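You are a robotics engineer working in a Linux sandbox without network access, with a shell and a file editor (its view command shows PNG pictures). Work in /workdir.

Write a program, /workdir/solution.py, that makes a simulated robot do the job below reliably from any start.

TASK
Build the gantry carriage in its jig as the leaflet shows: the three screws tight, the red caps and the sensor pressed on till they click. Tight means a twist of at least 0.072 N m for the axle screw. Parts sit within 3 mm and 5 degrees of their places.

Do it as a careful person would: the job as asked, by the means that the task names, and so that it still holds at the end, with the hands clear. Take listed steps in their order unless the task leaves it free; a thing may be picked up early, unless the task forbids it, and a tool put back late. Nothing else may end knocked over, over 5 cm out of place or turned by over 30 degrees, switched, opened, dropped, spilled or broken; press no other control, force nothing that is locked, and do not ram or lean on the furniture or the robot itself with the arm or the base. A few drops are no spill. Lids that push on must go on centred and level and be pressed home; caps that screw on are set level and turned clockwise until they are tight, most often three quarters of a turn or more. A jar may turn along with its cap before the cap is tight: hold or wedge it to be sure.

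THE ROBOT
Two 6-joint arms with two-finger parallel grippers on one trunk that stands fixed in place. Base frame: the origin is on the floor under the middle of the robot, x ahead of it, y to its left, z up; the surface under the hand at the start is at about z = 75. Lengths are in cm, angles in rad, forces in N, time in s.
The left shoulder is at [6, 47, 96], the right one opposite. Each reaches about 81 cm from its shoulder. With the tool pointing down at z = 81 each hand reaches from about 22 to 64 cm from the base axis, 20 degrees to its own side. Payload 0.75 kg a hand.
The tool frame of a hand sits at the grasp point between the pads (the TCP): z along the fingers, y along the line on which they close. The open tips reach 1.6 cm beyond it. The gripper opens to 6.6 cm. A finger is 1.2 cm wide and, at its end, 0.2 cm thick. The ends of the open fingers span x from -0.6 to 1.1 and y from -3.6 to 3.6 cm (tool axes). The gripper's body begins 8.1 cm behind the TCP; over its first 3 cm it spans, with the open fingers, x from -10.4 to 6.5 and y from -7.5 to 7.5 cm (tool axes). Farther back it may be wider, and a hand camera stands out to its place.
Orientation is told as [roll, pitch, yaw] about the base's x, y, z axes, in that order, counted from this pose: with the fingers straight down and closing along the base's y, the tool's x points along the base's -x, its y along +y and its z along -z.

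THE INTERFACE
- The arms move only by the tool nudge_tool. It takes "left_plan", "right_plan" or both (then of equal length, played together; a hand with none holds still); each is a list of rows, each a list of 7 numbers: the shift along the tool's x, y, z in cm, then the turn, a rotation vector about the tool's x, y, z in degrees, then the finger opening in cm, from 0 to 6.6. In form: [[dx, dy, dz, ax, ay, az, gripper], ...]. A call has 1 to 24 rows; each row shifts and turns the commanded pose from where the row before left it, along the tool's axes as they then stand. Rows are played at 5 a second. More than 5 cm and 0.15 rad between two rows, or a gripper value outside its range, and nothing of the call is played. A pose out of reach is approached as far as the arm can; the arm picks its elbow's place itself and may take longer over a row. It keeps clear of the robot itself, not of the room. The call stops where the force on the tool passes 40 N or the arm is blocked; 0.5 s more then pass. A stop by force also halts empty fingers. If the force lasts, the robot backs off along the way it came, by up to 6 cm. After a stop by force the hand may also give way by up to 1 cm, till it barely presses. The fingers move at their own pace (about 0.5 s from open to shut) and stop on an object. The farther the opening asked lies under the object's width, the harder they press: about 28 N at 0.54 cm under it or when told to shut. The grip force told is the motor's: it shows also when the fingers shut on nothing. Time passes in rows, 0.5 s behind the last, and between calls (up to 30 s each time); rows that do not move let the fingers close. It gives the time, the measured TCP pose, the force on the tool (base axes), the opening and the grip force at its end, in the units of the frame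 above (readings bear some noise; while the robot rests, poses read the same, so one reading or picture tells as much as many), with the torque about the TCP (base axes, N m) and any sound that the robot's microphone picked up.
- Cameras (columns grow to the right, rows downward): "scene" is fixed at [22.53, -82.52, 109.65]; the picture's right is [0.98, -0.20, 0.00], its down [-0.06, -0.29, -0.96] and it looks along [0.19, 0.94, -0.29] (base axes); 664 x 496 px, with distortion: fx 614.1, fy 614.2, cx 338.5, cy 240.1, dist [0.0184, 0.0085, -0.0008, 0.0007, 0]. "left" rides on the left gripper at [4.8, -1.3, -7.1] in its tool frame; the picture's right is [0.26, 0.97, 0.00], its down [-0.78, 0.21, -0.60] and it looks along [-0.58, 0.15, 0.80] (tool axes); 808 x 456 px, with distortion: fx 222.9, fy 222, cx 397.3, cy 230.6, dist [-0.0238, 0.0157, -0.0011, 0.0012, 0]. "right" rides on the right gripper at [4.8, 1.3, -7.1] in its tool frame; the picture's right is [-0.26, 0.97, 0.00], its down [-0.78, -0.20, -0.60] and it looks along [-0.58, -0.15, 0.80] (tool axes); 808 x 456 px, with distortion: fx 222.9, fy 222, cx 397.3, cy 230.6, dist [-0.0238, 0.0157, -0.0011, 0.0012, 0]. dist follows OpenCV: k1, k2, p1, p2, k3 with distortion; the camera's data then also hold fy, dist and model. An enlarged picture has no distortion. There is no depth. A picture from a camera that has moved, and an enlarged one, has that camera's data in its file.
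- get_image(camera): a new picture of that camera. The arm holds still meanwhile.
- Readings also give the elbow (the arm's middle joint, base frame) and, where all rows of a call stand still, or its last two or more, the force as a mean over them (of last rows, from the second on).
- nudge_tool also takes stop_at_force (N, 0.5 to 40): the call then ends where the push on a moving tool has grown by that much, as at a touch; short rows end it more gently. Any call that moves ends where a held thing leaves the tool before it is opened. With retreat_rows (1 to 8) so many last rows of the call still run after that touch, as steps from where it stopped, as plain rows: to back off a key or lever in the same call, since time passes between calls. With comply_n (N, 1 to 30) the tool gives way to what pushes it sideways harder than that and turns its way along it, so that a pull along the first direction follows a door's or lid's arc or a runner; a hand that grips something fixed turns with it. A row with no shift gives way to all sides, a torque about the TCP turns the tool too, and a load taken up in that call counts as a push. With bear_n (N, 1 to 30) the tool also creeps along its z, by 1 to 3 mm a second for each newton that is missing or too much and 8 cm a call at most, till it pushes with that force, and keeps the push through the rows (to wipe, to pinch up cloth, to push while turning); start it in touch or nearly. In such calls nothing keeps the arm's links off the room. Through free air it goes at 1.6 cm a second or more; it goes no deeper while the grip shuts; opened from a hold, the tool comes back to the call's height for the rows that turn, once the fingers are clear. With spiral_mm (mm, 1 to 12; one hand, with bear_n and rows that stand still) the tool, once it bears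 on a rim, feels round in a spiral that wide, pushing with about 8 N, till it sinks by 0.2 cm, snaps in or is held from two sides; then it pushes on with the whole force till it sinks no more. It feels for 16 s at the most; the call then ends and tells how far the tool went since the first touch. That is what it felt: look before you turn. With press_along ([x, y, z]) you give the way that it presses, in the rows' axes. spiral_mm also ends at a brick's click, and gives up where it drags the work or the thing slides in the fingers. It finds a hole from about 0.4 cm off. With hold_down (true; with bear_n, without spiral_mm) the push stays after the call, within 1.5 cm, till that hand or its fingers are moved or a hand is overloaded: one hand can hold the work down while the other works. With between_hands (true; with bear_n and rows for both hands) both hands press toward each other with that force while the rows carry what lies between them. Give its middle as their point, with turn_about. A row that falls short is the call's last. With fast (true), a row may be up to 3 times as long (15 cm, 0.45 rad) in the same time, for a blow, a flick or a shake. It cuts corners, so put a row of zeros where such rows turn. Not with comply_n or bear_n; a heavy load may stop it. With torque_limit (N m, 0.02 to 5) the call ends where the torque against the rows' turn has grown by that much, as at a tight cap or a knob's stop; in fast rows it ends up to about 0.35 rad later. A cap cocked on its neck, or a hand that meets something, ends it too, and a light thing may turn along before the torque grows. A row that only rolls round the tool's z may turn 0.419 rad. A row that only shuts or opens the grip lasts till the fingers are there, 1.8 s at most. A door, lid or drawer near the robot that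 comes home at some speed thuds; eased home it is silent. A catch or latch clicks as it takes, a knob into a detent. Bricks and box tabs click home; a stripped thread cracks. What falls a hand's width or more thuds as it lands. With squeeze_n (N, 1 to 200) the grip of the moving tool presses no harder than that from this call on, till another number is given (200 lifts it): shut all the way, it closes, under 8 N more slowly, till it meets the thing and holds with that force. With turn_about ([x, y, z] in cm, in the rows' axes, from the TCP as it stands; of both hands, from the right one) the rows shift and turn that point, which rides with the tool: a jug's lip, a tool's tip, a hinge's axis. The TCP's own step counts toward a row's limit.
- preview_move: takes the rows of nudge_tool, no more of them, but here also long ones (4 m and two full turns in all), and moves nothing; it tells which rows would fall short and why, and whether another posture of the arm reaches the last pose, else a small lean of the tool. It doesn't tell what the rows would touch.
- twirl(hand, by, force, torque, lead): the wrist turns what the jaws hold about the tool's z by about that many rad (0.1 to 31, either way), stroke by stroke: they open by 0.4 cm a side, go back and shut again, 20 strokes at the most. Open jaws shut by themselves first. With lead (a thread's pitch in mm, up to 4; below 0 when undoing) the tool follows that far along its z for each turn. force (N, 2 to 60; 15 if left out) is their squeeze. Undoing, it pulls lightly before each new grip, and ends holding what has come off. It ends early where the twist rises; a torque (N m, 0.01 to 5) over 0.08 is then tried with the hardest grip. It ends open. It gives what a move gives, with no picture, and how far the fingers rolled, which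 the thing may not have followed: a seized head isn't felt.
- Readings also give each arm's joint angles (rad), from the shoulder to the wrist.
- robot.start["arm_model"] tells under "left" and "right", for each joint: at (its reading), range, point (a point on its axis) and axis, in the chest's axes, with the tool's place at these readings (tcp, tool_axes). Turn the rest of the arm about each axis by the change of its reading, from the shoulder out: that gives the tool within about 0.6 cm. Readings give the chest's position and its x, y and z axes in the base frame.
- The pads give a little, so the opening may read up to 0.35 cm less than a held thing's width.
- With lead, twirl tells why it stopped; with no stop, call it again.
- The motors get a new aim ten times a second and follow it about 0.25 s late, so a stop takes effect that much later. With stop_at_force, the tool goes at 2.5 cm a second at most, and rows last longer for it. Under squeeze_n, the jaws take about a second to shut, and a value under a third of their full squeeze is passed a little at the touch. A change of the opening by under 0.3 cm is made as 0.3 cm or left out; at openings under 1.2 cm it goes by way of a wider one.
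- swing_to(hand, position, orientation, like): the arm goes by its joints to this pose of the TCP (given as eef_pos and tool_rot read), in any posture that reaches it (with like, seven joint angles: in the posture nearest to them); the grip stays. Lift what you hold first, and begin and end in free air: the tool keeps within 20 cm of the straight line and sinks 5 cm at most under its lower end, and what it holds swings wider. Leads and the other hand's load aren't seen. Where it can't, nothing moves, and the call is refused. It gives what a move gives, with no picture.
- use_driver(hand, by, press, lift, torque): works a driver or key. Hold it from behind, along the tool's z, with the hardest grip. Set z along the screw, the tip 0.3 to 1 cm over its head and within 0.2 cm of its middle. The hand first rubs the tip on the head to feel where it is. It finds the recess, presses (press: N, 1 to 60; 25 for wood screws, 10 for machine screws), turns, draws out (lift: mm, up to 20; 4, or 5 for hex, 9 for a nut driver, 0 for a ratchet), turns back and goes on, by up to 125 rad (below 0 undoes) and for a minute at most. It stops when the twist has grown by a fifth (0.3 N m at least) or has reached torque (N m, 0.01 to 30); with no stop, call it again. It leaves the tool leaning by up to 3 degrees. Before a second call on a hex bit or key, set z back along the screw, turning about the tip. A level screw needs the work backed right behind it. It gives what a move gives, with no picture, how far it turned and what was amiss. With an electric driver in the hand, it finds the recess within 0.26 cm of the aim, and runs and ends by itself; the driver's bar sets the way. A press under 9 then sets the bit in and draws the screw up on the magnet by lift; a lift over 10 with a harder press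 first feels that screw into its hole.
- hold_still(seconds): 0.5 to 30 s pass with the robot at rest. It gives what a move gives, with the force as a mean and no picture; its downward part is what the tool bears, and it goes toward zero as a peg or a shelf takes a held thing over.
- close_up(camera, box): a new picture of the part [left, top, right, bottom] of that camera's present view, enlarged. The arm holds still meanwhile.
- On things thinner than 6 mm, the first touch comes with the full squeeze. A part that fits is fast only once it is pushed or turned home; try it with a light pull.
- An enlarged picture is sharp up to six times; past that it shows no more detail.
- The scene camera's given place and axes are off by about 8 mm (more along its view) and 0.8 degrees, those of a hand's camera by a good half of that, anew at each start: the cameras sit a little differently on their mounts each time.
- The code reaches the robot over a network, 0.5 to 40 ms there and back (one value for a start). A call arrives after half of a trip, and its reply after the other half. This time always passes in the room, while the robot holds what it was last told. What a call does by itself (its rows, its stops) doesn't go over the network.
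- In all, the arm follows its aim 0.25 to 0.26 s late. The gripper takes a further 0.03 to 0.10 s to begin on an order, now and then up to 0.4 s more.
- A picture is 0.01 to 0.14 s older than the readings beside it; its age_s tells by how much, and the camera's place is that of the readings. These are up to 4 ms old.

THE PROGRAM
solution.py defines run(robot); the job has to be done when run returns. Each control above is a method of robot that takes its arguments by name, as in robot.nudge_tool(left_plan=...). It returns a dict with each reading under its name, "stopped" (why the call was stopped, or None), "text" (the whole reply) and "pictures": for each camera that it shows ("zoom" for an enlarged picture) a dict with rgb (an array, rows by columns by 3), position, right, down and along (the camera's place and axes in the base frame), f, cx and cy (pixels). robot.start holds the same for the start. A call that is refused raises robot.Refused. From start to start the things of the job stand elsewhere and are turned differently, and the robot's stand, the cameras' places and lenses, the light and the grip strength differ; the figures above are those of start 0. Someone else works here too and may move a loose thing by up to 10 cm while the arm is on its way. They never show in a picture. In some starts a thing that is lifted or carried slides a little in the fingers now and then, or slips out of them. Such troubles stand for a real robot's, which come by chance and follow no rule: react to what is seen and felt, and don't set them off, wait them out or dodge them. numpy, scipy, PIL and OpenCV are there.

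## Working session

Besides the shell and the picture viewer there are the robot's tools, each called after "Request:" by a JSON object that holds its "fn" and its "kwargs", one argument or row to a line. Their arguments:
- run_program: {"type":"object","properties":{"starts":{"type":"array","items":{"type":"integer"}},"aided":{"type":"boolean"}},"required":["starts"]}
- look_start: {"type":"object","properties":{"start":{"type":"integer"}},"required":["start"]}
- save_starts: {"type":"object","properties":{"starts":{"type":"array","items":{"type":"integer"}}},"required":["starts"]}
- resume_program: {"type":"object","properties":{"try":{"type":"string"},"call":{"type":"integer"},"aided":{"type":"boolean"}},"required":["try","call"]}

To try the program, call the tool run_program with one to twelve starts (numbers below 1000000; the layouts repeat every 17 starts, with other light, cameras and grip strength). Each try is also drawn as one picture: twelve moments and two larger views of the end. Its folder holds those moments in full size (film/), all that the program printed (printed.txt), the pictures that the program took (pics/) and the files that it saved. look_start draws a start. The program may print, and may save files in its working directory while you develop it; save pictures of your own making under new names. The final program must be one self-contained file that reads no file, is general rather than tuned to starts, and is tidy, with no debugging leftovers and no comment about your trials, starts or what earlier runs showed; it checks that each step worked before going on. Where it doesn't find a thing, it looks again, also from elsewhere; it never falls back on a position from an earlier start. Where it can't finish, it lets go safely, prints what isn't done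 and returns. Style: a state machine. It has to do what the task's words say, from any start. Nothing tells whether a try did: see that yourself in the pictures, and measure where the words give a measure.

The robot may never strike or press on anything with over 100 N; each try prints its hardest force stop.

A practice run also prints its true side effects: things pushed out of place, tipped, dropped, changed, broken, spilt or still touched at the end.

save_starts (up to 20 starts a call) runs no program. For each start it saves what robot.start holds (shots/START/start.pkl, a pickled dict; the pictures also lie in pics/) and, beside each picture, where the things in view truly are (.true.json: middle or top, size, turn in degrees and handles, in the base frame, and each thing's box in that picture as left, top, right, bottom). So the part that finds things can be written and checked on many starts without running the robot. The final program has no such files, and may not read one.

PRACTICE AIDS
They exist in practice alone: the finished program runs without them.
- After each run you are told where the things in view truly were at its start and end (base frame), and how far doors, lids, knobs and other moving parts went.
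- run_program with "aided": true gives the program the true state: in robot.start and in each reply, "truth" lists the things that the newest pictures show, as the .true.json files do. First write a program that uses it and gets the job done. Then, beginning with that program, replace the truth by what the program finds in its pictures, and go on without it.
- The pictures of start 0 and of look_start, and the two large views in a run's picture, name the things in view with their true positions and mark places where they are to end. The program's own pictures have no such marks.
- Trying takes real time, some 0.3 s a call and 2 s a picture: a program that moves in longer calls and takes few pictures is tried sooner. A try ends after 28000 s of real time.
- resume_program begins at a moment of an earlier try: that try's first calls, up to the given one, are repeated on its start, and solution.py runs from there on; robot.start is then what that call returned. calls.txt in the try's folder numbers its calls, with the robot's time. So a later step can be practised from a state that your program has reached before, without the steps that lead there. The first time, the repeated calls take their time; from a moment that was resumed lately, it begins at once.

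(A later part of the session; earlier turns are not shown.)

```bash
cd /workdir/dev; cat src/30_pictures.py src/40_hand.py
```

```text
# --------------------------------------------------------------------------------------- pictures

@dataclass
class Match:
    """Where a shape was found in a picture, the share of its edges that showed, and the fit's covariance."""
    pose: np.ndarray
    score: float
    covariance: np.ndarray = None


class Picture:
    """A picture of a hand's camera, placed in the room by that hand's present calibration."""

    def __init__(self, hand, data):
        self.hand, self.joints, self.opening = hand, hand.joints, hand.opening
        self.data = data
        self.rgb = cv2.GaussianBlur(data['rgb'].astype(np.float32), (0, 0), 0.8)
        self.size = np.array(self.rgb.shape[1::-1])
        self.focal = np.array([data['f'], data.get('fy', data['f'])], float)
        self.centre = np.array([data['cx'], data['cy']], float)
        self.distortion = np.array(data.get('dist', np.zeros(5)), float)
        self.calibration = None

    @property
    def tool(self):
        if self.calibration is not self.hand.calibration:
            self.calibration = self.hand.calibration
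            self.tool_pose = self.hand.true_pose(self.joints)
        return self.tool_pose

    @property
    def camera(self):
        return self.tool @ self.hand.mount()

    def pixels(self, points):
        local = apply(invert(self.camera), points)
        x, y = np.moveaxis(local[..., :2] / np.maximum(local[..., 2:], 0.01), -1, 0)
        k1, k2, p1, p2, _ = self.distortion
        r2 = np.minimum(x * x + y * y, 6)
        gain = 1 + k1 * r2 + k2 * r2 * r2
        return np.stack([x * gain + 2 * p1 * x * y + p2 * (r2 + 2 * x * x),
                         y * gain + 2 * p2 * x * y + p1 * (r2 + 2 * y * y)], -1) * self.focal + self.centre

    def on_level(self, pixels, z):
        """Where the rays of these pixels meet the level z."""
        lens = np.array([[self.focal[0], 0, self.centre[0]], [0, self.focal[1], self.centre[1]], [0, 0, 1]])
        flat = cv2.undistortPoints(np.asarray(pixels, float).reshape(-1, 1, 2), lens, self.distortion)[:, 0]
        rays = np.c_[flat, np.ones(len(flat))] @ self.camera[:3, :3].T
        eye = origin(self.camera)
        return eye + rays * ((z - eye[2]) / np.minimum(rays[:, 2], -1e-3))[:, None]

    def contains(self, pixels, border=4):
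        return ((pixels >= border) & (pixels < self.size - border)).all(-1)

    def sample(self, image, pixels):
        return cv2.remap(image, pixels.astype(np.float32), None, cv2.INTER_LINEAR, borderMode=cv2.BORDER_REPLICATE)

    def screens(self, margin=0.15):
        """The hand's own fingers, as things that hide edges."""
        return [(fingers(self.opening), self.tool, margin)]

    def silhouette(self, things, grow=0):
        """The mask of these shapes, each given with its pose."""
        mask = np.zeros(self.rgb.shape[:2], np.uint8)
        for shape, pose, *_ in things:
            for solid in shape.solids:
                corners = self.pixels(apply(pose, solid))
                if self.contains(corners, -200).any():
                    cv2.fillConvexPoly(mask, cv2.convexHull(np.clip(corners, -2e4, 2e4).round().astype(np.int32)), 1)
        return cv2.dilate(mask, np.ones((2 * grow + 1,) * 2, np.uint8)) > 0

    @cached_property
    def own_fingers(self):
        return self.silhouette(self.screens(), 6).astype(np.uint8)

    @cached_property
    def tint(self):
        """Red and blue against green, as logarithms."""
        logs = np.log(self.rgb + 6)
        return logs[..., [0, 2]] - logs[..., [1]]

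    @cached_property
    def strangeness(self):
        """How far each pixel is from showing the green mat: above 1 it shows something else."""
        green = (self.tint[..., 0] < -0.25) & (abs(self.tint[..., 1] + 0.25) < 0.25)
        if green.sum() < 500:
            return np.full(green.shape, 2, np.float32)
        return np.maximum(norm(self.tint - np.median(self.tint[green], 0), axis=2) / 0.2,
                          0.3 * np.median(self.rgb[green, 1]) / (self.rgb[..., 1] + 1))

    def slide_onto(self, shape, pose, play, glossy=False):
        """Slides a shape over the bench, by so many cm at most, to cover best what is not mat.

        Of a glossy shape only the top counts, for its sides mirror the mat. Returns the slide, and the shares of the
        shape and of its surroundings that then show as mat.
        """
        eye, solids = origin(self.camera), [apply(pose, solid) for solid in shape.solids]
        green = -0.75 - 5 * self.tint[..., 0] if glossy else 1.5 - self.strangeness
        for points in solids if glossy else ():
            points[:, 2] = points[:, 2].max()
        level, cell = solids[0][:, 2].mean(), min(0.05 + 0.01 * np.ptp(shape.points), 0.2)
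        shadows = [(eye + (points - eye) * (level - eye[2]) / np.minimum(points[:, 2:] - eye[2], 0.3 * (level - eye[2])))[:, :2]
                   for points in solids]
        corner, reach = np.vstack(shadows).min(0) - 6 * cell, int(play / cell)
        inside = np.zeros((np.ptp(np.vstack(shadows), axis=0) / cell + 13).astype(int), np.float32)
        for shadow in shadows:
            cv2.fillConvexPoly(inside, cv2.convexHull((16 * (shadow - corner)[:, ::-1] / cell).astype(np.int32)), 1, 8, 4)
        around = cv2.dilate(inside, cv2.getStructuringElement(cv2.MORPH_ELLIPSE, (11, 11))) - inside
        grid = corner + cell * (np.moveaxis(np.indices(np.add(inside.shape, 2 * reach)), 0, -1) - reach)
        pixels = self.pixels(np.insert(grid, 2, level, axis=2))
        shown = (self.contains(pixels, 1) & ~self.sample(self.own_fingers, pixels).astype(bool)).astype(np.float32)
        mat = shown * np.clip(self.sample(green, pixels), 0, 1)
        slides = cell * (np.moveaxis(np.indices((2 * reach + 1,) * 2), 0, -1) - reach)
        votes = cv2.matchTemplate(shown / 2 - mat, inside / inside.sum() - around / around.sum(), cv2.TM_CCORR)
        best = np.unravel_index((votes - 0.02 * norm(slides, axis=2)).argmax(), votes.shape)
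        shares = (cv2.matchTemplate(mat, region, cv2.TM_CCORR)[best] / region.sum() for region in (inside, around))
        return np.r_[slides[best], 0], *shares

    def blobs(self, level, known):
        """The things on the mat outside the known mask, each with its outline on the bench and its colour's name."""
        mask = cv2.morphologyEx((self.strangeness > 1).astype(np.uint8), cv2.MORPH_CLOSE, np.ones((3, 3))) & ~known
        _, labels, boxes, _ = cv2.connectedComponentsWithStats(mask)
        for label, (left, top, width, height, area) in enumerate(boxes[1:], 1):
            if area >= 6 and self.contains(np.array([[left, top], [left + width, top + height]]), 2).all():
                rows, columns = np.nonzero(labels[top:top + height, left:left + width] == label)
                outline = cv2.convexHull(np.c_[columns + left, rows + top].astype(np.int32))[:, 0]
                yield self.on_level(outline, level), self.colour_name((rows + top, columns + left))

    def colour_name(self, region):
        """The colour of what is not mat in a region of the picture."""
        colours = self.rgb[region][self.strangeness[region] > 1]
        if not len(colours):
            return None
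        red, green, blue = colours.mean(0)
        tests = dict(red=red > 1.4 * green, blue=blue > 1.6 * red and blue > 1.15 * green, yellow=red > 1.3 * blue,
                     black=np.percentile(colours, 75) < 0.45 * np.median(self.rgb[self.strangeness < 1, 1]), grey=True)
        return next(name for name, passed in tests.items() if passed)

    def edge_points(self, shape, pose, screens):
        """Visible edge points of a shape, with their pixels, outward normals in the picture and colours."""
        eye = origin(self.camera)
        points, along, outward, colours = shape.visible_edges(apply(invert(pose), eye), 4 / self.focal[0])
        pixels = self.pixels(apply(pose, points))
        keep = self.contains(pixels)
        for screen, where, margin in screens:
            keep[keep] = ~screen.hides(apply(invert(where), eye), apply(invert(where) @ pose, points[keep]), margin)
        along, outward = (self.pixels(apply(pose, points + 1e-3 * d)) - pixels for d in (along, outward))
        normals = along[:, ::-1] * [1, -1] / (norm(along, axis=1)[:, None] + 1e-12)
        normals *= np.sign((normals * outward).sum(1))[:, None]
        return points[keep], pixels[keep], normals[keep], colours[keep]

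    def edge_strength(self, pixels, normals, colours, reach):
        """The fitting colour step along each normal, from -reach to +reach pixels."""
        offsets = np.arange(-reach - 1, reach + 2)
        profile = self.sample(self.rgb, pixels[:, None] + offsets[:, None] * normals[:, None])
        step = (profile[:, :-2] - profile[:, 2:]) / 2
        return np.where(colours.any(1)[:, None], (step * colours[:, None]).sum(2), norm(step, axis=2) / 2)

    def nearest_edges(self, pixels, normals, colours, reach):
        """The pixel of the best edge along each normal, and how far it can be trusted."""
        strength = self.edge_strength(pixels, normals, colours, reach)
        offsets = np.arange(1 - reach, reach)
        before, at, after = strength[:, :-2], strength[:, 1:-1], strength[:, 2:]
        peaks = np.maximum(at, 0) * ((at >= before) & (at > after))
        best = np.arange(len(pixels)), (np.sqrt(peaks) * np.exp(-0.8 * (offsets / reach) ** 2)).argmax(1)
        fine = 0.5 * (before - after)[best] / np.minimum((before - 2 * at + after)[best], -1e-6)
        offset = offsets[best[1]] + np.clip(fine, -0.5, 0.5)
        return pixels + offset[:, None] * normals, np.clip((peaks[best] - 2) / 6, 0, 1)

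    def best_slide(self, pixels, normals, colours, slide):
        """The shift of all edge points together, up to so many pixels, that meets most edges."""
        reach = int(1.5 * slide) + 1
        strength = np.sqrt(np.maximum(self.edge_strength(pixels, normals, colours, reach), 0))
        strength = cv2.blur(strength.astype(np.float32), (5, 1))
        steps = np.arange(-slide, slide + 1, max(1, slide // 15))
        shifts = np.stack(np.meshgrid(steps, steps), -1).reshape(-1, 2)
        votes = strength[np.arange(len(pixels)), (shifts @ normals.T).round().astype(int) + reach].mean(1)
        return shifts[votes.argmax()], votes.max()

    def match(self, shape, guess, sigma, screens=(), pivot=None, reach=12, slide=0):
        """Fits a shape to the edges. Sigma tells how far the guess may be off, in the pivot's frame."""
        pivot = guess if pivot is None else pivot
        inside, prior = invert(pivot) @ guess, np.diag(sigma ** -2.0)
        twist, pose = np.zeros(6), guess

        def step(points, normals, misses, weights):
            local = apply(from_twist(twist) @ inside, points)
            moves = [np.cross(axis, local - twist[3:]) for axis in np.eye(3)] + [0 * local + axis for axis in np.eye(3)]
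            pixels = self.pixels(apply(pivot, local + 1e-4 * np.array([0 * local] + moves)))
            slopes = 1e4 * ((pixels[1:] - pixels[0]) * normals).sum(2)
            covariance = invert((slopes * weights) @ slopes.T + prior)
            return covariance @ (slopes @ (weights * misses) - prior @ twist), covariance

        blur = shape.blur * self.focal[0] / norm(origin(guess) - origin(self.camera))
        for span in [0] * bool(slide) + [max(round(reach * k), 3, int(2 + blur)) for k in (1, 1, 0.67, 0.5, 0.33, 0, 0)]:
            points, pixels, normals, colours = self.edge_points(shape, pose, screens)
            if len(points) < 10:
                return Match(guess, 0.0)
            if span:
                targets, trust = self.nearest_edges(pixels, normals, colours, span)
            else:
                targets, trust = pixels + self.best_slide(pixels, normals, colours, slide)[0], 1
            for width in (1.2 * span, 0.8 * span, 0.55 * span) if span else (None,):
                misses = ((targets - self.pixels(apply(pose, points))) * normals).sum(1)
                weights = 0.15 if width is None else np.maximum(1 - (misses / width) ** 2, 0) ** 2 * (3 / width) ** 2
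                change, covariance = step(points, normals, misses, trust * weights * min(1, 60 / len(points)))
                twist = twist + change
                pose = pivot @ from_twist(twist) @ inside
        return Match(pose, float(((abs(misses) < 1 + blur) & (trust > 0.2)).mean()), covariance)

    def best_match(self, shape, guesses, sigma, **options):
        return max((self.match(shape, guess, sigma, **options) for guess in guesses), key=lambda match: match.score)

    def match_screw(self, guesses, screens=()):
        """Fits a screw that lies on the mat. It mirrors the mat, save where it throws the view upward."""
        middle = self.pixels(apply(guesses[0], SCREW.middle))
        scale = 25 * norm(origin(guesses[0]) - origin(self.camera)) / self.focal[0]  # window pixels per pixel
        window = middle + (np.stack(np.meshgrid(np.arange(100), np.arange(100)), -1) - 50) / scale
        shown = 1 - self.sample(self.silhouette(screens, 3).astype(np.float32), window)
        seen = cv2.GaussianBlur(self.sample(np.clip(self.strangeness - 0.5, 0, 1), window), (0, 0), 1.2) * shown
        normals = np.cross(SCREW_FACETS[:, 2] - SCREW_FACETS[:, 0], SCREW_FACETS[:, 3] - SCREW_FACETS[:, 1])
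        normals /= norm(normals, axis=1)[:, None]
        recess = SCREW_FACETS[:, :, 2].min(1) > 1.6

        def difference(pose):
            view = SCREW.middle - apply(invert(pose), origin(self.camera))
            facing = normals @ view / norm(view)
            rising = (view / norm(view) - 2 * facing[:, None] * normals) @ pose[2, :3]
            shade = np.where(recess, 1, np.clip(0.5 + 2 * rising, 0, 1))
            corners = (16 * (100 + 2 * scale * (self.pixels(apply(pose, SCREW_FACETS)) - middle))).astype(np.int32)
            drawn = np.zeros((200, 200), np.float32)
            for k in np.flatnonzero(facing < 0)[::1 if view[2] < 0 else -1]:
                cv2.fillConvexPoly(drawn, corners[k], float(shade[k]), cv2.LINE_8, 4)
            drawn = cv2.GaussianBlur(drawn, (0, 0), 2.4)[::2, ::2] * shown
            return ((drawn - seen) ** 2).sum() / ((drawn ** 2).sum() + (seen ** 2).sum() + 1e-6)

        def moved(guess, move):
            pivot = shift(apply(guess, SCREW.middle))
            return pivot @ shift([move[0], move[1], 0]) @ turn(2, move[2]) @ invert(pivot) @ guess

        matches = []
        for guess in sorted(guesses, key=difference)[:3]:
            fit = minimize(lambda move: difference(moved(guess, move)), np.zeros(3), method='Nelder-Mead',
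                           options=dict(initial_simplex=0.2 * np.eye(4, 3), xatol=0.005, fatol=0.001))
            matches.append(Match(moved(guess, fit.x), 1 - 1.5 * fit.fun))
        return max(matches, key=lambda match: match.score)


# ------------------------------------------------------------------------------------------ hands

class Friction:
    """Learns where each joint comes to rest beside its aim: a drift, a sag and a dead band that grows with load."""
    SCATTER = 1e-3 * np.array([2.5, 3, 4.5, 3, 4, 4])

    def __init__(self):
        self.state = 1e-3 * np.array([np.zeros(6), [0, 2.4, 2.5, 5, 6, 0], [4.5, 1, 3.5, 2, 3, 5],
                                      [0, 1.7, 1.7, 0, 0, 0]]).T
        self.variance = np.tile(1e-6 * np.diag([6, 0.4, 3, 0.15]), (6, 1, 1))

    @staticmethod
    def causes(load, direction):
        return np.c_[np.ones(6), load, -direction, -direction * abs(load)]

    def offset(self, load, direction):
        return (self.state * self.causes(load, direction)).sum(1)

    def learn(self, load, direction, miss, travel):
        self.variance[:, 0, 0] += 2e-7 + 1e-5 * min(travel, 1)
        for j, causes in enumerate(self.causes(load, direction)):
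            if direction[j]:
                gain = self.variance[j] @ causes / (causes @ self.variance[j] @ causes + self.SCATTER[j] ** 2)
                self.state[j] += gain * np.clip(miss[j], -0.008, 0.008)
                self.variance[j] -= np.outer(gain, causes @ self.variance[j])


class Hand:
    """One arm with its gripper and camera. Its poses are true ones: the readings, corrected by a calibration."""
    OPEN = 6.6
    COMPLIANCE = 1 / np.array([80, 205, 270, 60, 70, 30])  # rad per N m
    # Joint offsets, sag of the joints per N m of load, and the twist of the camera on its mount.
    CALIBRATION_SPREAD = np.r_[np.full(6, deg(2.0)), [1e-5, 2e-3, 2e-3, 4e-3, 4e-3, 1e-5], spread(0.5, 0.4)]

    def __init__(self, robot, name):
        self.robot, self.name = robot, name
        self.side = 1 if name == 'left' else -1
        self.arm = Linkage(self.side)
        self.calibration = np.zeros(18)
        self.friction = Friction()
        self.lens = robot.start['pictures'][name]
        self.nominal_mount = from_twist(np.r_[Rotation.from_matrix(
            [[0.2557 * self.side, -0.7755, -0.5772], [0.9667, 0.2051 * self.side, 0.1527 * self.side],
             [0.0, -0.5971, 0.8022]]).as_rotvec(), 4.8, -1.28 * self.side, -7.15])
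        self.grip, self.aim, self.heard_click, self.payload = self.OPEN, None, False, 0.0
        self.read(robot.start)

    def read(self, reply):
        pose = shift(reply[self.name + '_eef_pos'])
        pose[:3, :3] = Rotation.from_euler('xyz', reply[self.name + '_tool_rot']).as_matrix()
        self.joints = self.arm.solve(pose @ pointing(0))
        self.opening = reply[self.name + '_width']
        self.force = np.array(reply.get(self.name + '_mean force', reply[self.name + '_contact_force']))
        self.twist = -np.dot(reply[self.name + '_ft_torque'], (pose @ pointing(0))[:3, 2])
        self.heard_click |= any(sound in reply['text'] for sound in ('snap', 'click'))
        self.reply = reply

    def correction(self, joints, calibration=None):
        calibration = self.calibration if calibration is None else calibration
        return calibration[:6] + calibration[6:12] * self.arm.load(joints)

    def true_pose(self, joints):
        return self.arm.pose(joints + self.correction(joints))

    def mount(self, calibration=None):
        return self.nominal_mount @ from_twist((self.calibration if calibration is None else calibration)[12:])

    @property
    def posture(self):
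        return self.joints + self.correction(self.joints)

    @property
    def pose(self):
        return self.arm.pose(self.posture)

    def anchor(self, rise=0.0):
        """Gives the arm an absolute aim at its present place, so that later rows start from a known pose."""
        aim = self.arm.raised(self.resting_aim(), rise)
        pose = self.arm.pose(aim)
        angles = Rotation.from_matrix((pose @ pointing(0))[:3, :3]).as_euler('xyz')
        self.read(self.robot.swing_to(hand=self.name, position=origin(pose).tolist(), orientation=angles.tolist(),
                                      like=np.insert(aim, 2, 0).tolist()))
        self.aim = aim

    def play(self, aims, stride=4.0, **options):
        """Sends the arm through these joint aims."""
        passed = [self.aim]
        for aim in aims:
            steps = self.arm.steps(np.linspace(passed[-1], aim, 21))
            count = 1 + int(20 * max(norm(steps[:, :3], axis=1).max() / 0.14, norm(steps[:, 3:], axis=1).max() / stride))
            passed += list(np.linspace(passed[-1], aim, count + 1)[1:])
        rows = [[*step[3:].tolist(), *np.degrees(step[:3]).tolist(), float(self.grip)]
                for step in self.arm.steps(np.array(passed))]
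        for first in range(0, len(rows), 24):
            self.read(self.robot.nudge_tool(**{self.name + '_plan': rows[first:first + 24]}, **options))
            if self.reply['stopped'] or 'out of reach' in self.reply['text']:
                reason, self.aim = self.reply['stopped'] or 'it fell short', self.joints
                self.anchor(0.5)
                raise Trouble(f'the {self.name} arm was stopped: {reason}')
        self.aim = passed[-1]

    def torques(self, joints, force):
        """What the joints need for a force at the fingertips."""
        return force @ self.arm.jacobian(joints, apply(self.arm.pose(joints), TIP))[3:] / 100

    def lead(self, joints, direction, force=0.0):
        """How far the joints must be aimed beyond their place to get there in this direction and exert a force."""
        return (self.COMPLIANCE * self.torques(joints, force + self.payload * UP)
                - self.friction.offset(self.arm.load(joints), direction))

    def follow(self, postures, push=None, stride=3.5):
        """Goes through true postures, leading each joint by its friction. In touch, give the downward push."""
        aims, first, last, direction = [], self.joints, self.joints, np.zeros(6)
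        for posture in postures:
            joints = posture - self.correction(posture - self.correction(posture))
            moves = abs(joints - last) > 2e-4
            direction = np.where(moves, np.sign(joints - last), direction)
            lead = self.lead(joints, direction, -(push or 0) * UP)
            if not aims and abs(joints - last).max() > 0.03:
                aims.append(last + lead)
            aims.append(joints + lead)
            last = np.where(moves, joints, last)
        self.play(aims, stride)
        if push is None:
            self.friction.learn(self.arm.load(joints), direction, self.joints - joints, norm(joints - first))

    def miss(self, goal, point):
        """The turn and the shift, in base axes, that take a point of the tool to where the goal pose has it."""
        pose = self.pose
        return np.r_[to_twist(goal @ invert(pose))[:3], apply(goal, point) - apply(pose, point)]

    def posture_near(self, goal, point):
        """A posture close to a nearby goal that leaves the sticky big joints alone where the wrist can do."""
        posture, tolerance = self.posture, spread(1.0, (0.04, 0.04, 0.1))
        slopes = self.arm.jacobian(posture, apply(self.pose, point)) / tolerance[:, None]
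        wanted = self.miss(goal, point) / tolerance
        options = []
        for big in itertools.product((False, True), repeat=3):
            used = np.array(big + (True,) * 3)
            change = np.zeros(6)
            change[used] = np.linalg.lstsq(slopes[:, used], wanted, rcond=None)[0]
            options.append((((slopes @ change - wanted) ** 2).sum() + np.dot(big, (0.3, 0.6, 0.4)), posture + change))
        return min(options, key=lambda option: option[0])[1]

    def step_towards(self, goal, point=TIP, push=None):
        self.follow([self.posture_near(goal, point)], push)
        print('      step', 10 * self.miss(goal, point)[3:], np.degrees(self.miss(goal, point)[:3]), push, self.force)  # DEV

    def wobble_towards(self, goal, point, radius, rows=12):
        """Goes to a nearby goal with the wrist circling, which lets a part find its way. Tells how far short it stays."""
        postures = np.linspace(self.posture, self.posture_near(goal, point), rows + 1)[1:]
        phases = np.arange(rows - 1) * 2 * np.pi / 5
        postures[:-1, 3:5] += np.c_[np.cos(phases) / np.sin(self.joints[4]), np.sin(phases)] * radius / self.arm.HAND
        self.follow(postures, push=0)
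        print('      wobble', 10 * self.miss(goal, point)[3:], np.degrees(self.miss(goal, point)[:3]), self.force)  # DEV
        return -self.miss(goal, point)[5]

    def settle(self, goal, point=TIP, across=0.04, height=0.1, tries=6, push=None):
        """Brings a point of the tool to where the goal pose has it, within these tolerances if it can."""
        for _ in range(tries):
            if (abs(self.miss(goal, point)) < spread(1.2, (across, across, height))).all():
                return
            self.step_towards(goal, point, push)

    def rise(self, height):
        self.follow([self.arm.raised(self.posture, part) for part in np.linspace(0, height, 5)[1:]], push=0)

    def sink(self, goal, point, beyond):
        """Lowers the tool gently towards a goal until it is held up or so far beyond. Tells how far short it stays."""
        height, last = -self.miss(goal, point)[5], np.inf
        while -beyond < height < last - 0.06:
            self.step_towards(lifted(goal, height - 0.1), point, push=5)
            height, last = -self.miss(goal, point)[5], height
        return height

    def resting_aim(self):
        """The middle of each joint's dead band, where it does not creep."""
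        return self.joints + self.lead(self.joints, np.zeros(6))

    def rest(self):
        self.play([self.resting_aim()])

    def bear(self, force, rows=1):
        """Pushes with the fingertips from where they are, building the force up over so many rows."""
        torque = self.torques(self.joints, force)
        direction = np.where(abs(torque) > 0.013 * norm(force) + 0.08, np.sign(torque), 0)
        self.play(np.linspace(self.aim, self.joints + self.lead(self.joints, direction, force), rows + 1)[1:])

    def push_home(self, pushes):
        """Pushes down harder and harder until a click is heard."""
        with suppress(Trouble):
            for push in pushes:
                if not self.heard_click:
                    self.bear(-push * UP, rows=3)
                    print('    push', push, self.force, self.heard_click)  # DEV
        self.anchor()

    def spin(self, angle, step=0.41, **options):
        """Rolls the tool about its own axis. Returns what stopped it, if anything did."""
        count = 1 + int(abs(angle) / step)
        rows = count * [[0, 0, 0, 0, 0, np.degrees(angle) / count, self.grip]]
        self.read(self.robot.nudge_tool(**{self.name + '_plan': rows}, **options))
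        stopped = self.reply['stopped']
        self.aim = self.joints if stopped else self.aim + np.eye(6)[5] * self.arm.sign * angle
        return stopped or ''

    def set_fingers(self, opening, **options):
        self.grip = opening
        self.play([self.aim], **options)

    def look(self):
        return Picture(self, self.robot.get_image(camera=self.name)['pictures'][self.name])

    def zoom(self, points):
        """An enlarged picture that holds these points."""
        wide = Picture(self, self.lens)
        pixels = np.clip(wide.pixels(np.reshape(points, (-1, 3))), 0, wide.size)
        half = wide.size * np.clip((np.ptp(pixels, axis=0) / wide.size).max() / 2, 1 / 12, 1 / 2)
        middle = np.clip((pixels.min(0) + pixels.max(0)) / 2, half, wide.size - half)
        box = np.r_[middle - half, middle + half].round().astype(int).tolist()
        return Picture(self, self.robot.close_up(camera=self.name, box=box)['pictures']['zoom'])
```

```bash
cd /workdir/dev; cat src/50_calibration.py src/60_bench.py src/65_room.py
```

```text
# ------------------------------------------------------------------------------------ calibration

def spot_jig(picture, level):
    """The jig's match in a picture that shows the whole of its purple plate, or None."""
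    red, green, blue = np.moveaxis(picture.rgb + 4, 2, 0)
    purple = cv2.morphologyEx(((blue > 1.35 * green) & (red > 1.1 * green)).astype(np.uint8), cv2.MORPH_CLOSE, np.ones((5, 5)))
    for outline in sorted(cv2.findContours(purple, cv2.RETR_EXTERNAL, cv2.CHAIN_APPROX_NONE)[0], key=len)[::-1][:6]:
        centre, size, angle = cv2.minAreaRect(picture.on_level(outline[:, 0], level + BASE_TOP)[:, :2].astype(np.float32))
        if abs(np.sort(size) - (11, 13)).max() < 2:
            guesses = shift([*centre, level]) @ turn(2, deg(angle + np.arange(4) * 90))
            match = picture.best_match(JIG, guesses, spread(4, 1.5), screens=picture.screens(), reach=10)
            if match.score > 0.7:
                return match
    return None


class Calibration:
    """Finds the joint offsets, the sag and the camera mounts that make all sightings of the jig agree."""
    READING_NOISE = spread(0.1, 0.05)

    def __init__(self, hands):
        self.hands, self.sightings = hands, []
        self.jig = self.first_jig = None

    def add(self, picture, match, of_jig=True):
        """Notes a match of the jig, or else of the hand's own fingers."""
        covariance = match.covariance + np.diag((self.READING_NOISE * (1 if of_jig else 0.3)) ** 2)
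        self.sightings.append((picture.hand, picture.joints, picture.hand.arm.load(picture.joints), of_jig,
                               invert(match.pose) @ picture.camera, invert(np.linalg.cholesky(covariance))))
        if of_jig and self.jig is None:
            self.jig = self.first_jig = shift([*origin(match.pose)[:2], BENCH_TOP]) @ turn(2, heading(match.pose[:3, 0]))

    def count(self, hand, of_jig):
        return sum(sighting[0] is hand and sighting[3] == of_jig for sighting in self.sightings)

    def solve(self):
        groups = [[np.array(column) for column in zip(*(s[1:] for s in self.sightings if s[0] is hand))]
                  for hand in self.hands]
        scale = np.r_[Hand.CALIBRATION_SPREAD, Hand.CALIBRATION_SPREAD, spread((0.05, 0.05, 10), (10, 10, 0.15))]

        def misfits(unknowns):
            *calibrations, move = np.split(unknowns * scale, [18, 36])
            result = [unknowns]
            for hand, calibration, group in zip(self.hands, calibrations, groups):
                if group:
                    joints, loads, of_jig, cameras, weights = group
                    tools = hand.arm.pose(joints + calibration[:6] + calibration[6:12] * loads)
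                    things = np.where(of_jig[:, None, None], self.first_jig @ from_twist(move), tools)
                    errors = to_twist(cameras @ invert(tools @ hand.mount(calibration)) @ things)
                    result.append((weights @ errors[..., None]).ravel())
            return np.concatenate(result)

        start = np.r_[self.hands[0].calibration, self.hands[1].calibration, np.zeros(6)] / scale
        fit = least_squares(misfits, start, loss='soft_l1', f_scale=2.5)
        self.hands[0].calibration, self.hands[1].calibration, move = np.split(fit.x * scale, [18, 36])
        self.jig = self.first_jig @ shift(move[3:]) @ turn(2, move[2])
        return fit.fun[len(scale):]


# ------------------------------------------------------------------------------------------ bench

class Carving:
    """Finds what else stands on the bench. A cell is free if the mat shows through it, or two unlike backgrounds do."""
    CORNER, COUNT = np.array([18.0, -62.0]), (66, 124, 23)
    MAT, PALE, WOOD, OTHER = 1, 2, 4, 8

    def __init__(self, level):
        self.cells = np.moveaxis(np.indices(self.COUNT), 0, -1) + np.r_[self.CORNER + 0.5, level + 0.3]
        self.shown = np.zeros(self.COUNT, np.uint8)
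        self.views = np.zeros(self.COUNT, int)

    def add(self, picture, known):
        """Notes what shows through each cell, leaving out the mask of the known things."""
        red, blue = np.moveaxis(picture.tint, 2, 0)
        telling = ~known & ~picture.silhouette(picture.screens(), 20)
        bright = telling & (picture.rgb[..., 1] > 95)
        state = (self.OTHER * telling).astype(np.uint8)
        for code, mask, size in ((self.PALE, bright & (np.hypot(red, blue) < 0.15), 5),
                                 (self.WOOD, bright & (abs(red - 0.25) < 0.17) & (abs(blue + 0.45) < 0.2), 5),
                                 (self.MAT, picture.strangeness < 1, 3)):
            state[cv2.erode(mask.astype(np.uint8), np.ones((size, size))) > 0] = code
        undecided = self.shown & self.MAT == 0
        pixels = picture.pixels(self.cells[undecided])
        ahead = apply(invert(picture.camera), self.cells[undecided])[:, 2] > 3
        columns, rows = np.clip(pixels.round(), 0, picture.size - 1).astype(int).T
        seen = state[rows, columns] * (picture.contains(pixels) & ahead)
        self.shown[undecided] |= seen
        self.views[undecided] += seen > 0

    def heights(self, things):
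        """How high it may be on each square of the bench, apart from the places of these known things."""
        explained = np.zeros(self.COUNT[:2], bool)
        for shape, pose in things:
            planes = ConvexHull(apply(pose, shape.points)[:, :2]).equations
            explained |= (self.cells[:, :, 0, :2] @ planes[:, :2].T + planes[:, 2]).max(2) < 1.3
        bare = self.shown[:, :, 0] & self.MAT > 0
        outline = cv2.convexHull(np.argwhere(bare)[:, ::-1].astype(np.int32))
        on_mat = cv2.erode(cv2.fillConvexPoly(np.zeros(bare.shape, np.uint8), outline, 1), np.ones((3, 3)))
        standing = np.maximum.accumulate(on_mat > 0, 0) & ~bare & ~explained & (self.views[:, :, 0] >= 2)
        unlike = self.shown & (self.PALE | self.WOOD) == self.PALE | self.WOOD
        solid = (self.shown & self.MAT == 0) & ~unlike & (self.views >= 2)
        heights = np.full(bare.shape, 2.0)
        for layer in range(2, self.COUNT[2]):
            heights[solid[:, :, layer] & (layer - heights < np.where(heights > 5, 7, 2))] = layer + 1
        standing = ndimage.binary_opening(standing, np.ones((2, 2)))
        rows = np.indices(bare.shape)[0]
        behind_front = rows - np.maximum.accumulate(rows * ~standing, 0)
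        wooden = ndimage.binary_dilation(standing & (self.shown[:, :, 0] & self.WOOD > 0), iterations=2)
        return standing * np.where(wooden, heights, np.minimum(heights, 1.5 + 1.5 * behind_front))  # the leaflet leans back


class Bench:
    """What is known of the bench: the jig and its fittings, the parts and the room that other things take up."""

    def __init__(self, jig):
        self.jig, self.level = jig, origin(jig)[2]
        self.fittings = {shape: jig @ place for shape, place in JIG_FITTINGS}
        self.parts = []
        self.carving = Carving(self.level)
        self.jig_slide = np.eye(4)  # how the last scan saw the jig displaced

    def loose(self, kind=None):
        """The loose parts, the surest first."""
        return sorted((part for part in self.parts if not part.fitted and kind in (None, part.kind)),
                      key=lambda part: -part.credit)

    def things(self, without=None, jig_slide=np.eye(4)):
        return [(JIG, jig_slide @ self.jig), *self.fittings.items()] + [
            (part.kind.shape, jig_slide @ part.pose if part.fitted else part.pose)
            for part in self.parts if part is not without]

    def screens(self, picture, without=None):
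        """The things that may hide the edges of another."""
        return picture.screens() + [(shape, pose, 0.03) for shape, pose in self.things() if shape is not without]

    @staticmethod
    def in_plain_view(eye, point):
        return norm(eye - point) < 46 and angle_between(eye - point, UP) < deg(52)

    def follow(self, picture):
        """Puts the known things where this picture shows them, and forgets those that are gone."""
        eye = origin(picture.camera)
        self.jig_slide = shift(picture.slide_onto(JIG, self.jig, 1.0)[0])
        for shape, place in JIG_FITTINGS:
            if shape in self.fittings:
                slide, inside, _ = picture.slide_onto(shape, self.jig @ place, 1.2)
                self.fittings[shape] = shift(slide) @ self.jig @ place
                if inside > 0.6:
                    del self.fittings[shape]
        covered = picture.own_fingers | picture.silhouette([(JIG, self.jig_slide @ self.jig), *self.fittings.items()])
        for part in self.loose():
            rim = picture.pixels(part.middle + circle(0.7 * part.kind.radius + 0.3, 0, corners=12))
            if (self.in_plain_view(eye, part.middle) and picture.contains(rim).all()
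                    and not picture.sample(covered, rim[None]).any()):
                slide, inside, around = picture.slide_onto(part.kind.shape, part.pose, 1.2)
                if inside > 0.96:
                    self.parts.remove(part)
                elif around > 0.45:
                    part.pose = shift(slide) @ part.pose

    def scan(self, hand):
        """Takes a picture with an empty hand, follows the known things and identifies the new ones."""
        picture = hand.look()
        self.follow(picture)
        known = picture.silhouette(self.things(jig_slide=self.jig_slide), 2)
        for outline, colour in picture.blobs(self.level + 0.5, known):
            centre, size, angle = cv2.minAreaRect(outline[:, :2].astype(np.float32))
            place = np.r_[centre, self.level]
            taken = any(norm((part.middle - place)[:2]) < part.kind.radius + 0.2 for part in self.loose())
            kinds = [kind for kind in KINDS if colour in (kind.colour, 'grey') and min(size) > kind.radius - 1
                     and 0.5 * kind.radius < max(size) < 2.6 * kind.radius + 2]
            if kinds and not taken and self.in_plain_view(origin(picture.camera), place):
                self.identify(hand, kinds, place, deg(angle))
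        self.carving.add(picture, picture.silhouette(self.things(jig_slide=self.jig_slide), 4))

    def identify(self, hand, kinds, place, yaw):
        """Tries these kinds of part on an enlarged picture of a place. One that fits must lie free on the mat."""
        picture = hand.zoom(place + lathe([(max(kind.radius for kind in kinds) + 1, z) for z in (0, 2)]))
        unknown = ~picture.silhouette(self.things(jig_slide=self.jig_slide) + picture.screens())
        for kind in kinds:
            guesses = kind.guesses(place, yaw)
            if picture.colour_name(unknown & picture.silhouette([(kind.shape, guess) for guess in guesses])) != kind.colour:
                continue
            match = self.locate(picture, kind, guesses, 1.0)
            around = picture.slide_onto(kind.shape, match.pose, 0)[2]
            found = Part(kind, kind.settled(match.pose, self.level), credit=match.score * around)
            colour = picture.colour_name(picture.silhouette([(kind.shape, match.pose)]) & (picture.own_fingers == 0))
            print('    identify %s %.2f %.2f' % (kind.name, match.score, around), found.middle, colour)  # DEV
            if match.score > kind.least_score and around > 0.4 and colour == kind.colour:
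                self.parts = [part for part in self.parts if part.fitted or norm(part.middle - found.middle) > 0.9]
                self.parts.append(found)
                return

    def locate(self, picture, kind, guesses, doubt, part=None):
        """The best match of a part that lies on the bench, within so many cm of one of the guesses."""
        others = [(shape, pose, 0.1) for shape, pose in self.things(part, self.jig_slide)
                  if not (kind is SCREW and shape is SCREW_SHAPE)]
        if kind is SCREW:
            return self.locate_screw(picture, guesses, others)
        if kind is SENSOR:
            slides = [picture.slide_onto(kind.shape, guess, doubt, glossy=True) for guess in guesses]
            best = np.argmax([around - 2 * inside for _, inside, around in slides])
            pivot = shift(apply(guesses[best], kind.middle))
            guesses = shift(slides[best][0]) @ pivot @ turn(2, deg([0, -7, 7])) @ invert(pivot) @ guesses[best]
            doubt = 0.15
        pivot = shift(apply(guesses[0], kind.middle))
        pixels = picture.focal[0] / norm(origin(pivot) - origin(picture.camera))
        sigma = spread((0.1, 0.1, 0.1 if kind.folds == ROUND else 15), (doubt, doubt, 0.15))
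        screens = picture.screens() + [other for other in others if other[0] in self.fittings]
        return picture.best_match(kind.shape, guesses, sigma, screens=screens, pivot=pivot,
                                  reach=int(np.clip(0.1 * kind.radius * pixels, 4, 20)), slide=int(doubt * pixels))

    @staticmethod
    def locate_screw(picture, guesses, others):
        """Finds a screw by its shading. From close by, its edges then tell how far away it is."""
        match = picture.match_screw(guesses, picture.screens() + others)
        sight = apply(match.pose, SCREW.middle) - origin(picture.camera)
        if norm(sight) < 18:
            exact = picture.best_match(SCREW_SHAPE, shift(np.outer((0, -0.03, 0.03), sight)) @ match.pose,
                                       spread((0.1, 0.1, 5), (0.4, 0.4, 0.25)), screens=picture.screens(0.08),
                                       pivot=shift(apply(match.pose, SCREW.middle)), reach=8)
            print('    edges %.2f' % exact.score, 10 * (origin(exact.pose) - origin(match.pose)))  # DEV
            if exact.score > 0.6:
                return Match(exact.pose, max(match.score, exact.score))
        return match


# ------------------------------------------------------------------------------------------- room

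def cloud(points, beside, below):
    """Points with the room that each needs sideways and underneath."""
    return np.c_[points, np.full((len(points), 2), (beside, below))]


def lattice(*spans):
    return np.array(list(itertools.product(*(np.linspace(a, b, 2 + int((b - a) / 2.6)) for a, b in spans))))


def gripper_cloud(hand, opening, tight=False):
    """The surface of a hand's fingers, body and camera in its tool frame, with the usual or the least margins."""
    layers = []
    for depth in (0, 0.3, 0.7, 1.2, 1.8, 2.5, 3.3, 4.2, 5.2, 6.3, 7.5, 8.7):
        corners = finger_section(depth, opening)
        finger = np.vstack([corners, (corners[:2] + corners[2:]) / 2])
        layers.append(cloud(np.vstack([finger, finger * [1, -1, 1]]), min(0.12 + 0.1 * depth, 0.7),
                            min(0.15 * depth - 0.05, 0.7)))
    camera = apply(hand.nominal_mount, lattice((-1.1, 1.1), (-1.1, 1.1), (-2.2, 0.3)))
    rail, tail = lattice((-2.6, 2.5), (-7.5, 7.5), (-10, -8.1)), lattice((-10.4, -5), (-2.2, 2.2), (-13, -9.6))
    surface = np.vstack(layers + [cloud(np.vstack([camera, rail, tail]), 0.7, 0.8), cloud(np.outer((-14, -17, -20), UP), 4, 4)])
    if tight:
        surface[:, 3:] -= np.clip(0.75 * surface[:, 3:], 0, 0.6)
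    return surface


class Relief:
    """The room between the things: for every height, the distance to the nearest thing that stands higher."""
    CORNER, CELL = np.array([-4.0, -62.0]), 0.25
    FAR_SIDE = 34  # beyond this the other arm is parked

    def __init__(self, bench, without=None, to_come=()):
        self.level = bench.level
        x, y = np.meshgrid(np.arange(self.CORNER[0], Carving.CORNER[0]), np.arange(-61.5, 62), indexing='ij')
        robot = np.where((abs(abs(y) - 47) < 12) & (x < 14), 22.0, 10.5)
        heights = np.kron(np.vstack([robot, bench.carving.heights(bench.things())]), np.ones((4, 4)))
        solids = [apply(pose, solid) for shape, pose in (*bench.things(without), *to_come) for solid in shape.solids]
        known = np.zeros_like(heights)
        for solid in sorted(solids, key=lambda solid: solid[:, 2].max()):
            corners = 16 * ((solid[:, :2] - self.CORNER) / self.CELL - 0.5)
            cv2.fillConvexPoly(known, cv2.convexHull(corners[:, ::-1].round().astype(np.int32)),
                               round(solid[:, 2].max() - self.level, 1), cv2.LINE_8, 4)
        heights = np.maximum(heights, known)
        self.heights = np.unique(heights)
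        self.distances = np.full((len(self.heights) + 1,) + heights.shape, -3, np.float32)
        for distances, height in zip(self.distances[1:], self.heights):
            outside, inside = (cv2.distanceTransform(side.astype(np.uint8), cv2.DIST_L2, 5)
                               for side in (heights <= height, heights > height))
            distances[:] = outside - np.clip(inside - 1, 0, 3)

    def distance(self, points):
        i, j = (np.clip((points[..., k] - self.CORNER[k]) / self.CELL, 0, self.distances.shape[k + 1] - 1).astype(int)
                for k in (0, 1))
        return self.CELL * self.distances[np.searchsorted(self.heights, points[..., 2] - self.level), i, j]

    def room(self, hand, postures, surface, slack=0.0):
        """How much farther the hand and its forearm could go sideways in each posture; below 0 they may touch."""
        _, _, elbow, wrist, _, _, tool = hand.arm.frames(postures)
        forearm = np.stack([(1 - k) * origin(wrist) + k * origin(elbow) for k in (0.2, 0.4, 0.6)], -2)
        points = np.concatenate([apply(tool, surface[:, :3]), forearm], -2)
        beside, below = np.vstack([surface[:, 3:], np.full((3, 2), 5.0)]).T[:, None] + np.reshape(slack, (-1, 1))
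        points[..., 2] -= below
        return (np.minimum(self.distance(points), self.FAR_SIDE + hand.side * points[..., 1]) - beside).min(-1)

    def route(self, hand, target, surface):
        """A short and low way to a posture that keeps clear of everything, and the stride to take it with."""
        ends = np.array([hand.posture, target])
        least = min(0, *self.room(hand, ends, surface)) - 0.13

        def corners(postures):
            return apply(hand.arm.pose(postures), np.array([TIP, [-10, 0, -8]]))

        def free(starts, stops, count):
            path = np.linspace(starts, stops, count + 2)[1:-1].reshape(-1, 6)
            from_ends = norm(corners(path)[:, None] - corners(ends), axis=3).max(2).min(1)
            room = self.room(hand, path, surface, np.clip(0.3 * from_ends - 0.5, 0, slack))
            return (room.reshape(count, -1) >= least).all(0)

        sideways = np.vstack([np.zeros(3), circle(7, 0, corners=8), circle(16, 0, corners=8)])
        offsets = (sideways + np.outer((0, 2.5, 5, 9, 14, 20, 26), UP)[:, None]).reshape(-1, 3)
        for slack, stride in ((1.6, 3.5), (0.5, 1.2)):
            exits = [np.clip(hand.arm.solve(shift(offsets) @ hand.arm.pose(end)), hand.arm.LOWEST, hand.arm.HIGHEST)
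                     for end in ends]
            exits = [near[np.isfinite(near).all(1)] for near in exits]
            first, second = (near[free(end, near, 16)] for end, near in zip(ends, exits))
            ways = np.stack(np.broadcast_arrays(ends[0], first[:, None], second, ends[1]), 2).reshape(-1, 4, 6)
            ways = ways[norm(np.diff(corners(ways)[:, :, 0], axis=1), axis=2).sum(1).argsort()]
            for batch in np.split(ways, range(20, len(ways), 200)):
                for count in (1, 4, 12):
                    batch = batch[free(batch[:, 1], batch[:, 2], count)]
                for way in batch:
                    if free(way[1], way[2], 80):
                        return way[1:], stride
        raise Trouble(f'the {hand.name} hand has no free way')
```

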